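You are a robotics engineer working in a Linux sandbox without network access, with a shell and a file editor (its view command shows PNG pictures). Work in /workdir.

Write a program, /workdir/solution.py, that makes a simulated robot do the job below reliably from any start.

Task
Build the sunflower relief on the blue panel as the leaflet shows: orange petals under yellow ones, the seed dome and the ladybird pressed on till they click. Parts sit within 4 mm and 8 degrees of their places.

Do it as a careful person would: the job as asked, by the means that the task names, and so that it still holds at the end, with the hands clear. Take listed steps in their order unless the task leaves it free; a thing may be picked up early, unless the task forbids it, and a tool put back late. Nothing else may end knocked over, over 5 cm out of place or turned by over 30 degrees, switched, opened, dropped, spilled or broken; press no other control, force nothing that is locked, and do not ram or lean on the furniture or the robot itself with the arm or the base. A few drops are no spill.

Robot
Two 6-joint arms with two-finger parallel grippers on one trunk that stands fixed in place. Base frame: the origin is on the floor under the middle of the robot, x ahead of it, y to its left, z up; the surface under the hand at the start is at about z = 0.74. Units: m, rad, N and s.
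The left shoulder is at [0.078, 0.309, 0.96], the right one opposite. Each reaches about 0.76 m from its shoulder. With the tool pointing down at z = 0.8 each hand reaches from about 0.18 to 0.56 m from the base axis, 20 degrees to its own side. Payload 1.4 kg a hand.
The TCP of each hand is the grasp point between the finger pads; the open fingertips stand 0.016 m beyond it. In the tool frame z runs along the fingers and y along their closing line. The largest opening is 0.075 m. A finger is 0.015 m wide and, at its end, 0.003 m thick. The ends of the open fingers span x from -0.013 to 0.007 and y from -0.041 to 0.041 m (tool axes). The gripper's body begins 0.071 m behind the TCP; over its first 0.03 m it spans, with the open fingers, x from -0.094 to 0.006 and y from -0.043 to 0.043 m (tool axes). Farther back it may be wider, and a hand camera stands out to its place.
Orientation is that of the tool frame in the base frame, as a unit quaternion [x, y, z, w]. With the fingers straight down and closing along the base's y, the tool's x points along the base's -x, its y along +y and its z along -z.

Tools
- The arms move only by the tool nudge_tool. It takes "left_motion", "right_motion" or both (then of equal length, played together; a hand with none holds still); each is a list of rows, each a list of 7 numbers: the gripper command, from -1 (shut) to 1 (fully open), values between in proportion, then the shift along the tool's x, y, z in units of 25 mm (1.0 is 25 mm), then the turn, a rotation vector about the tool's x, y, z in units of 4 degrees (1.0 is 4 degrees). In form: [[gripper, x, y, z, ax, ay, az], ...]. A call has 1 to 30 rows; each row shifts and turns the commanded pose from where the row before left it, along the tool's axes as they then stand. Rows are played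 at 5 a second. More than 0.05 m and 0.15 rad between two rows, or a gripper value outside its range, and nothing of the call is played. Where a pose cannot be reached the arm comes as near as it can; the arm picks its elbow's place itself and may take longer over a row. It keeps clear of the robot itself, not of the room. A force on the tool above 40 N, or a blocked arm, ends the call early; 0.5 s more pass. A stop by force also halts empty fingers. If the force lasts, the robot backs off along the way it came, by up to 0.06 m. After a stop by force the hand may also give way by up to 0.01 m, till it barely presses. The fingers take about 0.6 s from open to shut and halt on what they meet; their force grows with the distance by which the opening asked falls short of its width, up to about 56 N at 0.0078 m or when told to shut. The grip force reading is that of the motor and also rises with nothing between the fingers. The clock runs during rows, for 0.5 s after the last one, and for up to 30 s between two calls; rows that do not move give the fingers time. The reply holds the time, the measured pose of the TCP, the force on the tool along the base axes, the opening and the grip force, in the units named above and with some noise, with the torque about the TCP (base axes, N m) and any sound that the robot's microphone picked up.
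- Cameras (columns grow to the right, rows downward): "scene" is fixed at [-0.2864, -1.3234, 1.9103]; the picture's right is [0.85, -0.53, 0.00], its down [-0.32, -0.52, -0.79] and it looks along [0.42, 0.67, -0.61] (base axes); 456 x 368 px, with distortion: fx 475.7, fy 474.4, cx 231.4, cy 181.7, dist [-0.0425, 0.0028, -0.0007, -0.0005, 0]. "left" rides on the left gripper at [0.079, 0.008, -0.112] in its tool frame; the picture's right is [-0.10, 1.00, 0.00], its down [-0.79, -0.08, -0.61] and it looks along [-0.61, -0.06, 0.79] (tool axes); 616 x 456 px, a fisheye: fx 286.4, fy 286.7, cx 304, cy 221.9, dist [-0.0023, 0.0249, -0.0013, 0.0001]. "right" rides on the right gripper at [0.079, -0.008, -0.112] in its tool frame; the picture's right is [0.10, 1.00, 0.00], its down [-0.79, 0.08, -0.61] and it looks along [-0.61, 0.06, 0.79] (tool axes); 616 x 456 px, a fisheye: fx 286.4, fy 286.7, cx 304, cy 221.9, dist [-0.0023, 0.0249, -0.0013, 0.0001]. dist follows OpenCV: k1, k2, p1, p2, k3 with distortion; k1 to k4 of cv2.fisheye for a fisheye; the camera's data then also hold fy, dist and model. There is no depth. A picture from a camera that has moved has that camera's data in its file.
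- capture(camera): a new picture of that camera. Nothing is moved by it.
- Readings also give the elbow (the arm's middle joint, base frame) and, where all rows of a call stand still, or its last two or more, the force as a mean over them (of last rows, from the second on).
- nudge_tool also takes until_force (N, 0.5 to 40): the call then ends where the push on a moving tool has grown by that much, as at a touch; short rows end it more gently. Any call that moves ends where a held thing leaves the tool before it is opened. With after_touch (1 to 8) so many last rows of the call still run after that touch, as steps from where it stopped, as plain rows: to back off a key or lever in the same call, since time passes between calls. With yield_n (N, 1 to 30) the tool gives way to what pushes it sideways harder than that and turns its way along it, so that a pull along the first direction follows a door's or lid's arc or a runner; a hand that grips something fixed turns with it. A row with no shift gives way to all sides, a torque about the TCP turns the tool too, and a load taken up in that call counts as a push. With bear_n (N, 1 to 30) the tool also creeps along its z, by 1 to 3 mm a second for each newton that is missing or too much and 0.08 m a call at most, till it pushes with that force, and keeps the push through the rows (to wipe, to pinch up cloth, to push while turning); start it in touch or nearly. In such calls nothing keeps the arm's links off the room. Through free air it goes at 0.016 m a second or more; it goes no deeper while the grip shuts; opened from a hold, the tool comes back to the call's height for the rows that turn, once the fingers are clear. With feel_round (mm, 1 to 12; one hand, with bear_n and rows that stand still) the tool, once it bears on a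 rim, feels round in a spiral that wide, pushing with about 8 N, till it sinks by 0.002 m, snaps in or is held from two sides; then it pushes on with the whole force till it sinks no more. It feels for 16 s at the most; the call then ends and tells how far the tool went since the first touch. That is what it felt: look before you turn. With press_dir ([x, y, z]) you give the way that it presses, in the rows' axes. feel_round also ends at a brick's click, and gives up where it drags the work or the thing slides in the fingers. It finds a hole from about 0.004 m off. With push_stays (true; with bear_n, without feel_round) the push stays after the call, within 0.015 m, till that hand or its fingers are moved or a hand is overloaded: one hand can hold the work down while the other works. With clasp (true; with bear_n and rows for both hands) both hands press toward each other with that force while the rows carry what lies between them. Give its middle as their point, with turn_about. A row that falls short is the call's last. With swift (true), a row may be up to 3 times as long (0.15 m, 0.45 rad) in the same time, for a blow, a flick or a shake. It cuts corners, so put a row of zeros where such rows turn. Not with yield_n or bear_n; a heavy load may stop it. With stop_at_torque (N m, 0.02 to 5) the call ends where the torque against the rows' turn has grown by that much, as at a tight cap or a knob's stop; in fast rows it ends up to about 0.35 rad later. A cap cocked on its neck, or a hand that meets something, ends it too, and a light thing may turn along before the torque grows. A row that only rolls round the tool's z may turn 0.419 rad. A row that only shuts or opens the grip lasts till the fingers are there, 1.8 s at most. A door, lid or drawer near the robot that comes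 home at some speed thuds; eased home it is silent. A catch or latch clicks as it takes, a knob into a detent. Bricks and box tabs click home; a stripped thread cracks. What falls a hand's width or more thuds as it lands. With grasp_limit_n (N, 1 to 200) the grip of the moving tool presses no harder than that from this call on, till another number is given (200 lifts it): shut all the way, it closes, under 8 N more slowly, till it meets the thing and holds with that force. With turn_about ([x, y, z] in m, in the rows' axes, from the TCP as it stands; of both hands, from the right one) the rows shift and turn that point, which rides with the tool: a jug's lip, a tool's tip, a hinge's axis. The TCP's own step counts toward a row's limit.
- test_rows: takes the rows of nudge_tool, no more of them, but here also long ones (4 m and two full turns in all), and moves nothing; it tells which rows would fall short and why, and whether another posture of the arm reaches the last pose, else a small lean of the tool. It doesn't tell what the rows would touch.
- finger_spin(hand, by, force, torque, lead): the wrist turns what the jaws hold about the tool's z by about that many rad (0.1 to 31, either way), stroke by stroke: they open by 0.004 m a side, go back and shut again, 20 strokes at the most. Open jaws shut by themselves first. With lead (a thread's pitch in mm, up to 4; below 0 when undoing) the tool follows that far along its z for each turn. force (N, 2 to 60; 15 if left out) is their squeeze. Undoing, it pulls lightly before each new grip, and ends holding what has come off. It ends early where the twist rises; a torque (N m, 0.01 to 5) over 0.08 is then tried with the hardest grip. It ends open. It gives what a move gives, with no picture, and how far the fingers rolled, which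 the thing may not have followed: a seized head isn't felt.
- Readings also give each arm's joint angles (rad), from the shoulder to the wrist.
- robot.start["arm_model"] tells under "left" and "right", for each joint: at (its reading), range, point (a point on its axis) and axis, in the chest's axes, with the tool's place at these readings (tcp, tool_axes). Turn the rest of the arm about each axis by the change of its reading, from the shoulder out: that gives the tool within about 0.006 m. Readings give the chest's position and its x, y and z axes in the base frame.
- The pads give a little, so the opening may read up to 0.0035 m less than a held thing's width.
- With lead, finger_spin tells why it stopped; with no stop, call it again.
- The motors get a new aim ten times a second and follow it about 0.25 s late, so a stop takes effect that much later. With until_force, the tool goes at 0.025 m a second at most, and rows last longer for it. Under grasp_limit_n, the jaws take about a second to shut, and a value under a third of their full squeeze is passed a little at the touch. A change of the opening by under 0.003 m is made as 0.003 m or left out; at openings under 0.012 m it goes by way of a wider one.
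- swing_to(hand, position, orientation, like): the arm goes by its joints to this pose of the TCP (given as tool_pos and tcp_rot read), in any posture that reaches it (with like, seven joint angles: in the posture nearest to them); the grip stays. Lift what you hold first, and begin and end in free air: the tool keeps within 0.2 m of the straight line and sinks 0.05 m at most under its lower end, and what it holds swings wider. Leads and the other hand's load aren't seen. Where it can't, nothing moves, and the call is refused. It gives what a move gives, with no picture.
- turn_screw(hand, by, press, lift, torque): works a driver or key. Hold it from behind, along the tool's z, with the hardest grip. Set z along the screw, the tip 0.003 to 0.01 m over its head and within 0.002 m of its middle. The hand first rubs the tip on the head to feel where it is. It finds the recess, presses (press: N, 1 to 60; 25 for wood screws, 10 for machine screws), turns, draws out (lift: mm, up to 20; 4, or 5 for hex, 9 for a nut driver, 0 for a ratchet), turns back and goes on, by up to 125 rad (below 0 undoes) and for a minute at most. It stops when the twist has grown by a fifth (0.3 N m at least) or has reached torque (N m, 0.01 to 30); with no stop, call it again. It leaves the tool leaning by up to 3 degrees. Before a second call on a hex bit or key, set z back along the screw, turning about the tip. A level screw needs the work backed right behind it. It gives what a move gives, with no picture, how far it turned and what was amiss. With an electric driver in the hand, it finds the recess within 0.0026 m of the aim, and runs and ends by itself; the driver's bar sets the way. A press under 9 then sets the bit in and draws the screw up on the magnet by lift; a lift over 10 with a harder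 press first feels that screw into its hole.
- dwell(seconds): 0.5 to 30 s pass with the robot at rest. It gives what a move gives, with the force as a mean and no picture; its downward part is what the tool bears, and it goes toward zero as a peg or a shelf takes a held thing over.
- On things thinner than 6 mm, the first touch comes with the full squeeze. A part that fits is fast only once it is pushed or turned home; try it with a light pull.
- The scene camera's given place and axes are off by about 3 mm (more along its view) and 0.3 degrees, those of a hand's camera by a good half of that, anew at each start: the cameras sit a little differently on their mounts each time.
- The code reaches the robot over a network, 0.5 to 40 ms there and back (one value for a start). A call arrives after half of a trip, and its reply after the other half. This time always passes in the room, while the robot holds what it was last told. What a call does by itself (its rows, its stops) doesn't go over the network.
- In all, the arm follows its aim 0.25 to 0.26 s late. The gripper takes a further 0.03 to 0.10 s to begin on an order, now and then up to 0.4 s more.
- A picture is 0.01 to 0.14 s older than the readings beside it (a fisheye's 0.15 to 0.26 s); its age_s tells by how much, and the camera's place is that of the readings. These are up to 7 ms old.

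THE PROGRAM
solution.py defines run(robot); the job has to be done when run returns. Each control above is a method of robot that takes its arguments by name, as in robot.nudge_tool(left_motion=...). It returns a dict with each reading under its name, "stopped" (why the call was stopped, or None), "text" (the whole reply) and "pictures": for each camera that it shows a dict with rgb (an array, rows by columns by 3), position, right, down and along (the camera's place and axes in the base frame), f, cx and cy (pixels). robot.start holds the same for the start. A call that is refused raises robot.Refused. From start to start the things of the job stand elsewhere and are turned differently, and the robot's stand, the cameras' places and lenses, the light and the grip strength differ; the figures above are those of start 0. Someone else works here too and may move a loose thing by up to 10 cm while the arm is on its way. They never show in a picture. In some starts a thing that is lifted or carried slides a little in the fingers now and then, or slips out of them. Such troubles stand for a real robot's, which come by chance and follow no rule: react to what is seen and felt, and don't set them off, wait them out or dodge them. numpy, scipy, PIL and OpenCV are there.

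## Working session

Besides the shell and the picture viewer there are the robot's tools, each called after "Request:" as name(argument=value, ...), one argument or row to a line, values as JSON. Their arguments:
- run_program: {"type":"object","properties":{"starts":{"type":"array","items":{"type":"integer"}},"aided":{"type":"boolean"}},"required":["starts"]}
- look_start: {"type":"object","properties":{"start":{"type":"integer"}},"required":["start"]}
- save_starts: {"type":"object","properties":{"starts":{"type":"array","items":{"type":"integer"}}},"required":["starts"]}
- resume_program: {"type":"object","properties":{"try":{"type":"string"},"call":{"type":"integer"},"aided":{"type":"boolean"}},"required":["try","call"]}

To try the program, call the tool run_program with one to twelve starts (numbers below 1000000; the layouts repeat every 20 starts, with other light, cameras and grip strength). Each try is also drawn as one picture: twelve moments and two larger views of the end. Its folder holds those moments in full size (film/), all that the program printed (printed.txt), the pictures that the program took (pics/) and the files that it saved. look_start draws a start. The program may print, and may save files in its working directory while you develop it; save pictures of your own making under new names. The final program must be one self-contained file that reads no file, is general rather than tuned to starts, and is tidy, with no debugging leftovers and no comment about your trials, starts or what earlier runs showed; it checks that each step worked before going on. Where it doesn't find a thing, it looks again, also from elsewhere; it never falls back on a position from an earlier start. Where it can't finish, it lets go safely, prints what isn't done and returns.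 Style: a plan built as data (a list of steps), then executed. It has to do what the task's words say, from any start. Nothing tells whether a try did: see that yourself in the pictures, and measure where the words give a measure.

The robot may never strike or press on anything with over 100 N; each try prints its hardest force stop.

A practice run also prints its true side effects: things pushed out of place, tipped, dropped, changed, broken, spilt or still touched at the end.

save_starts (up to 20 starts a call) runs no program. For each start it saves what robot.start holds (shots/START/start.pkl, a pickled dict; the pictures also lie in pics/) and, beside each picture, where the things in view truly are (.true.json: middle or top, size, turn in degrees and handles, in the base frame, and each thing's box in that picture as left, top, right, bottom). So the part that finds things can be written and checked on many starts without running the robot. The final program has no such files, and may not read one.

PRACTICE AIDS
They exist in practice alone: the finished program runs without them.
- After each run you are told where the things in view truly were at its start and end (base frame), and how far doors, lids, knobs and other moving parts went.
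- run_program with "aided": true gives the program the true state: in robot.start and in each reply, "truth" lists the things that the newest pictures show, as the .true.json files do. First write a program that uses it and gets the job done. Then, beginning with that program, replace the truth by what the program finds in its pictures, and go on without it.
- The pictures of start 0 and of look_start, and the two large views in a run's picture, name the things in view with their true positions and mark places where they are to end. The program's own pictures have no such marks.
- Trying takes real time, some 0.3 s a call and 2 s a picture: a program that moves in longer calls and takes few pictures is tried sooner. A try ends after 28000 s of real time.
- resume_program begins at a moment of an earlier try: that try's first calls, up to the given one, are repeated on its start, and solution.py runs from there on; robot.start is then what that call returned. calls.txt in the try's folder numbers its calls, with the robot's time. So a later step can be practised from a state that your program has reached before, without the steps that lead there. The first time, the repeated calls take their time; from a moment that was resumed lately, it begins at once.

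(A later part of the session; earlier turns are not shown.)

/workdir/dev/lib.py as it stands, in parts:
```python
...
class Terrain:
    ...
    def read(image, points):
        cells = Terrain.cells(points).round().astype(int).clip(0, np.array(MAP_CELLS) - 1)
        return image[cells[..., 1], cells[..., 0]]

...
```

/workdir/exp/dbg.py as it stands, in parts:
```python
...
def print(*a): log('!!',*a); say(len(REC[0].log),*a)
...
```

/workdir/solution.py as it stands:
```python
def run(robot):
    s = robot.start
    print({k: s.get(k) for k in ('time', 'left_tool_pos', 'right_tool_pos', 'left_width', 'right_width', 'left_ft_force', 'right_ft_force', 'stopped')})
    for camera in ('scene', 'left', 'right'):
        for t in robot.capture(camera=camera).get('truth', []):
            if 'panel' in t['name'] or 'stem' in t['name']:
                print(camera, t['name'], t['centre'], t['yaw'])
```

Request:
resume_program(
  try="029_start25115",
  call=47,
  aided=true,
)

```text
start 25115: the program ran to its end; ended at 101 s after 3 calls; force stops 0; side effects: none; picture: runs/032_start25115/film.png
truly, at the start (base frame, m): blue relief panel middle [0.417, -0.076, 0.763], turned -88.0 degrees; orange petal middle [0.257, 0.075, 0.745], turned -2.0 degrees; orange petal middle [0.414, 0.157, 0.745], turned 179.0 degrees; orange petal middle [0.449, 0.295, 0.744], turned 98.0 degrees; orange petal middle [0.282, 0.227, 0.745], turned 9.0 degrees; orange petal middle [0.579, 0.153, 0.745], turned 169.0 degrees; orange petal middle [0.518, 0.214, 0.745], turned -4.0 degrees; yellow petal middle [0.318, 0.13, 0.745], turned -178.0 degrees; yellow petal middle [0.29, 0.313, 0.744], turned 129.0 degrees; yellow petal middle [0.401, 0.08,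 0.745], turned -3.0 degrees; yellow petal middle [0.391, 0.209, 0.745], turned 2.0 degrees; yellow petal middle [0.525, 0.086, 0.745], turned -11.0 degrees; yellow petal middle [0.632, 0.251, 0.744], turned 15.0 degrees; green leaf middle [0.425, -0.24, 0.744], turned 177.0 degrees; green leaf middle [0.288, -0.331, 0.744], turned -71.0 degrees; flower stem middle [0.225, -0.304, 0.744], turned -177.0 degrees
truly, at the end (base frame, m): blue relief panel middle [0.342, -0.056, 0.763], turned -87.0 degrees; orange petal middle [0.257, 0.075, 0.745], turned -2.0 degrees; orange petal middle [0.579, 0.153, 0.745], turned 169.0 degrees; yellow petal middle [0.318, 0.13, 0.745], turned -178.0 degrees; yellow petal middle [0.632, 0.251, 0.744], turned 15.0 degrees; green leaf middle [0.425, -0.24, 0.744], turned 177.0 degrees; green leaf middle [0.288, -0.331, 0.744], turned -71.0 degrees; flower stem middle [0.225, -0.304, 0.744], turned -177.0 degrees; seed ring middle [0.405, -0.366, 0.744], turned -105.0 degrees; seed dome middle [0.533, -0.291, 0.748], turned 115.0 degrees; red ladybird middle [0.36, -0.268, 0.747], turned -2.0 degrees; sunflower leaflet middle [0.723, -0.165, 0.873], turned -95.0 degrees
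{'time': 101.1, 'left_tool_pos': [0.321, -0.2469, 0.8526], 'right_tool_pos': [0.2871, -0.4596, 0.8967], 'left_width': 0.0206, 'right_width': 0.0505, 'left_ft_force': [-4.4, 6.9, -0.8], 'right_ft_force': [-1.6, 0.3, -0.3], 'stopped': None}
scene blue relief panel [0.342, -0.056, 0.763] -87.0
scene flower stem [0.225, -0.304, 0.744] -177.0
left blue relief panel [0.342, -0.056, 0.763] -87.0
left flower stem [0.225, -0.304, 0.744] -177.0
right blue relief panel [0.342, -0.056, 0.763] -87.0
right flower stem [0.225, -0.304, 0.744] -177.0
```

Request:
resume_program(
  try="029_start25115",
  call=46,
  aided=true,
)

```text
start 25115: the program ran to its end; ended at 94 s after 3 calls; force stops 0; side effects: none; picture: runs/033_start25115/film.png
truly, at the start (base frame, m): blue relief panel middle [0.417, -0.076, 0.763], turned -88.0 degrees; orange petal middle [0.257, 0.075, 0.745], turned -2.0 degrees; orange petal middle [0.414, 0.157, 0.745], turned 179.0 degrees; orange petal middle [0.449, 0.295, 0.744], turned 98.0 degrees; orange petal middle [0.282, 0.227, 0.745], turned 9.0 degrees; orange petal middle [0.579, 0.153, 0.745], turned 169.0 degrees; orange petal middle [0.518, 0.214, 0.745], turned -4.0 degrees; yellow petal middle [0.318, 0.13, 0.745], turned -178.0 degrees; yellow petal middle [0.29, 0.313, 0.744], turned 129.0 degrees; yellow petal middle [0.401, 0.08, 0.745], turned -3.0 degrees; yellow petal middle [0.391, 0.209, 0.745], turned 2.0 degrees; yellow petal middle [0.525, 0.086, 0.745], turned -11.0 degrees; yellow petal middle [0.632, 0.251, 0.744], turned 15.0 degrees; green leaf middle [0.425, -0.24, 0.744], turned 177.0 degrees; green leaf middle [0.288, -0.331, 0.744], turned -71.0 degrees; flower stem middle [0.225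, -0.304, 0.744], turned -177.0 degrees
truly, at the end (base frame, m): blue relief panel middle [0.417, -0.076, 0.763], turned -88.0 degrees; orange petal middle [0.257, 0.075, 0.745], turned -2.0 degrees; orange petal middle [0.414, 0.157, 0.745], turned 179.0 degrees; orange petal middle [0.449, 0.295, 0.744], turned 98.0 degrees; orange petal middle [0.282, 0.227, 0.745], turned 9.0 degrees; orange petal middle [0.579, 0.153, 0.745], turned 169.0 degrees; orange petal middle [0.518, 0.214, 0.745], turned -4.0 degrees; yellow petal middle [0.318, 0.13, 0.745], turned -178.0 degrees; yellow petal middle [0.29, 0.313, 0.744], turned 129.0 degrees; yellow petal middle [0.401, 0.08, 0.745], turned -3.0 degrees; yellow petal middle [0.391, 0.209, 0.745], turned 2.0 degrees; yellow petal middle [0.525, 0.086, 0.745], turned -11.0 degrees; yellow petal middle [0.632, 0.251, 0.744], turned 15.0 degrees; green leaf middle [0.425, -0.24, 0.744], turned 177.0 degrees; green leaf middle [0.288, -0.331, 0.744], turned -71.0 degrees; flower stem middle [0.225, -0.304, 0.744], turned -177.0 degrees
{'time': 93.9, 'left_tool_pos': [0.2667, 0.4701, 0.9787], 'right_tool_pos': [0.2869, -0.4593, 0.8965], 'left_width': 0.0206, 'right_width': 0.0505, 'left_ft_force': [-0.8, -0.5, -0.5], 'right_ft_force': [-1.0, 0.8, -0.6], 'stopped': None}
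scene blue relief panel [0.417, -0.076, 0.763] -88.0
scene flower stem [0.225, -0.304, 0.744] -177.0
left blue relief panel [0.417, -0.076, 0.763] -88.0
left flower stem [0.225, -0.304, 0.744] -177.0
right blue relief panel [0.417, -0.076, 0.763] -88.0
right flower stem [0.225, -0.304, 0.744] -177.0
```

```bash
cd /workdir && cp exp/final_029.txt solution.py && md5sum solution.py runs/029_start25115/solution.py && python -c "import ast;ast.parse(open('solution.py').read());print('ok')" && grep -nE "open\(|pickle|truth|imwrite|start [0-9]" solution.py; ls runs/032_start25115/film; python - <<'E'
import cv2,glob,numpy as np
fs=sorted(glob.glob('/workdir/runs/032_start25115/film/*.png'))[-6:]
t=[]
for f in fs:
    im=cv2.imread(f); im=(255*(im/255)**.75).astype(np.uint8); cv2.putText(im,f.split('/')[-1],(4,16),0,.5,(255,0,255),2); t.append(im)
while len(t)%3: t.append(t[0]*0)
cv2.imwrite('/workdir/v/a.png',np.vstack([np.hstack(t[i:i+3]) for i in range(0,len(t),3)]))
E
```

```text
69b91c6cec4f9723e648b6068a9d5ddb  solution.py
69b91c6cec4f9723e648b6068a9d5ddb  runs/029_start25115/solution.py
ok
00_86s.png
01_86s.png
02_92s.png
03_92s.png
04_92s.png
05_101s.png
06_101s.png
07_101s.png
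08_101s.png
09_101s.png
10_101s.png
11_101s.png
```

View /workdir/v/a.png

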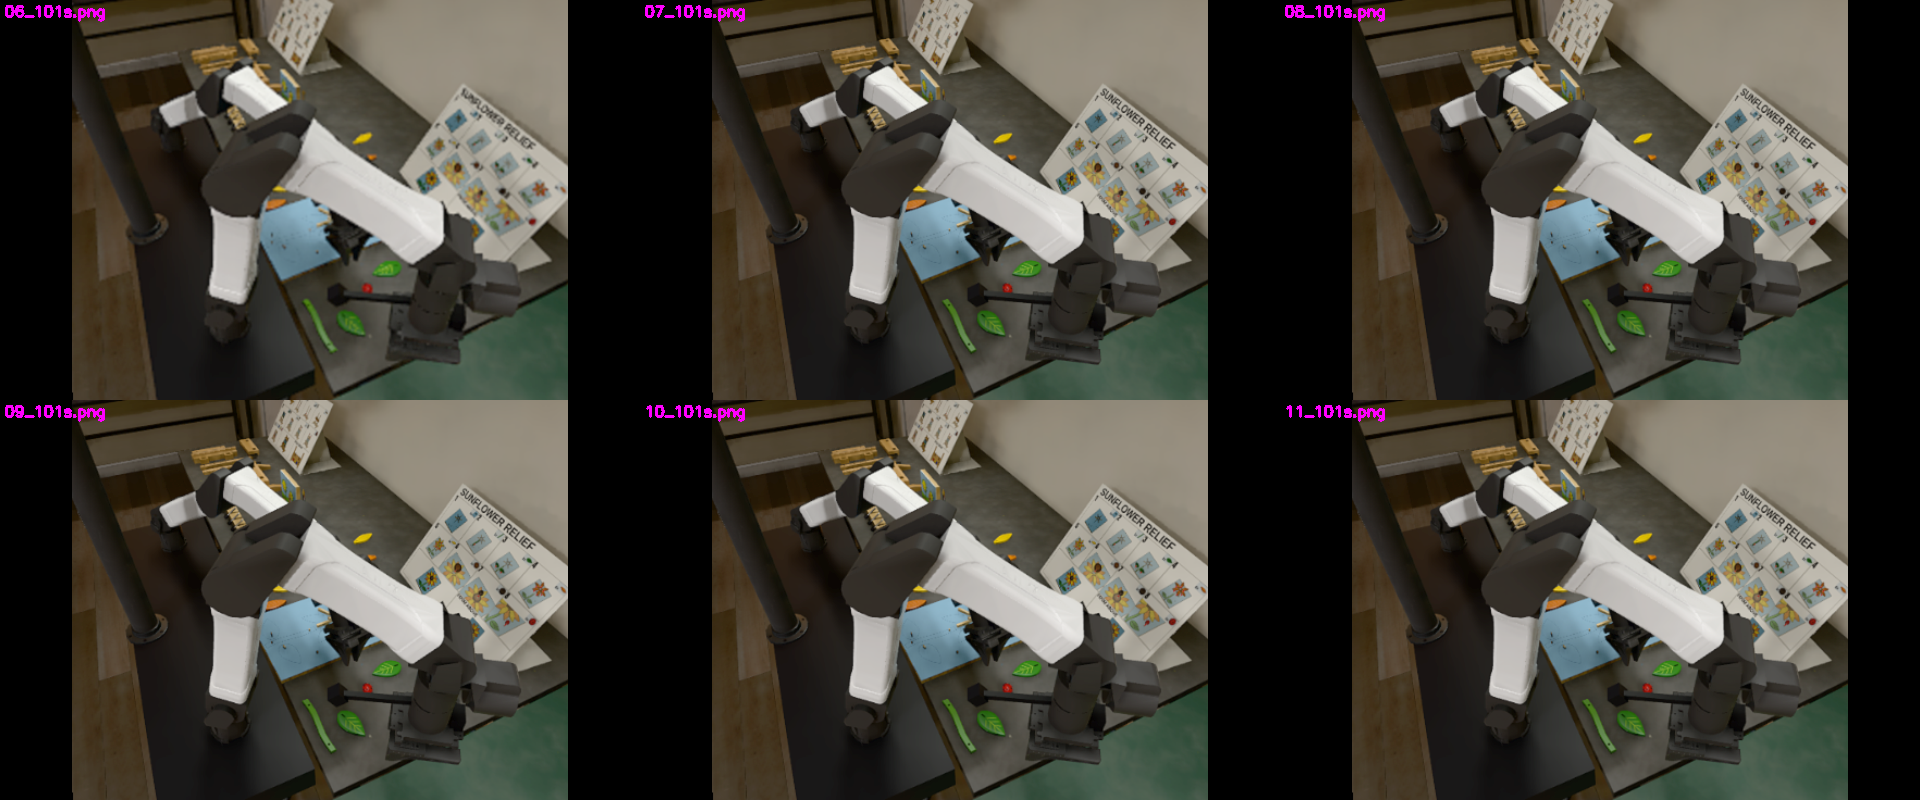

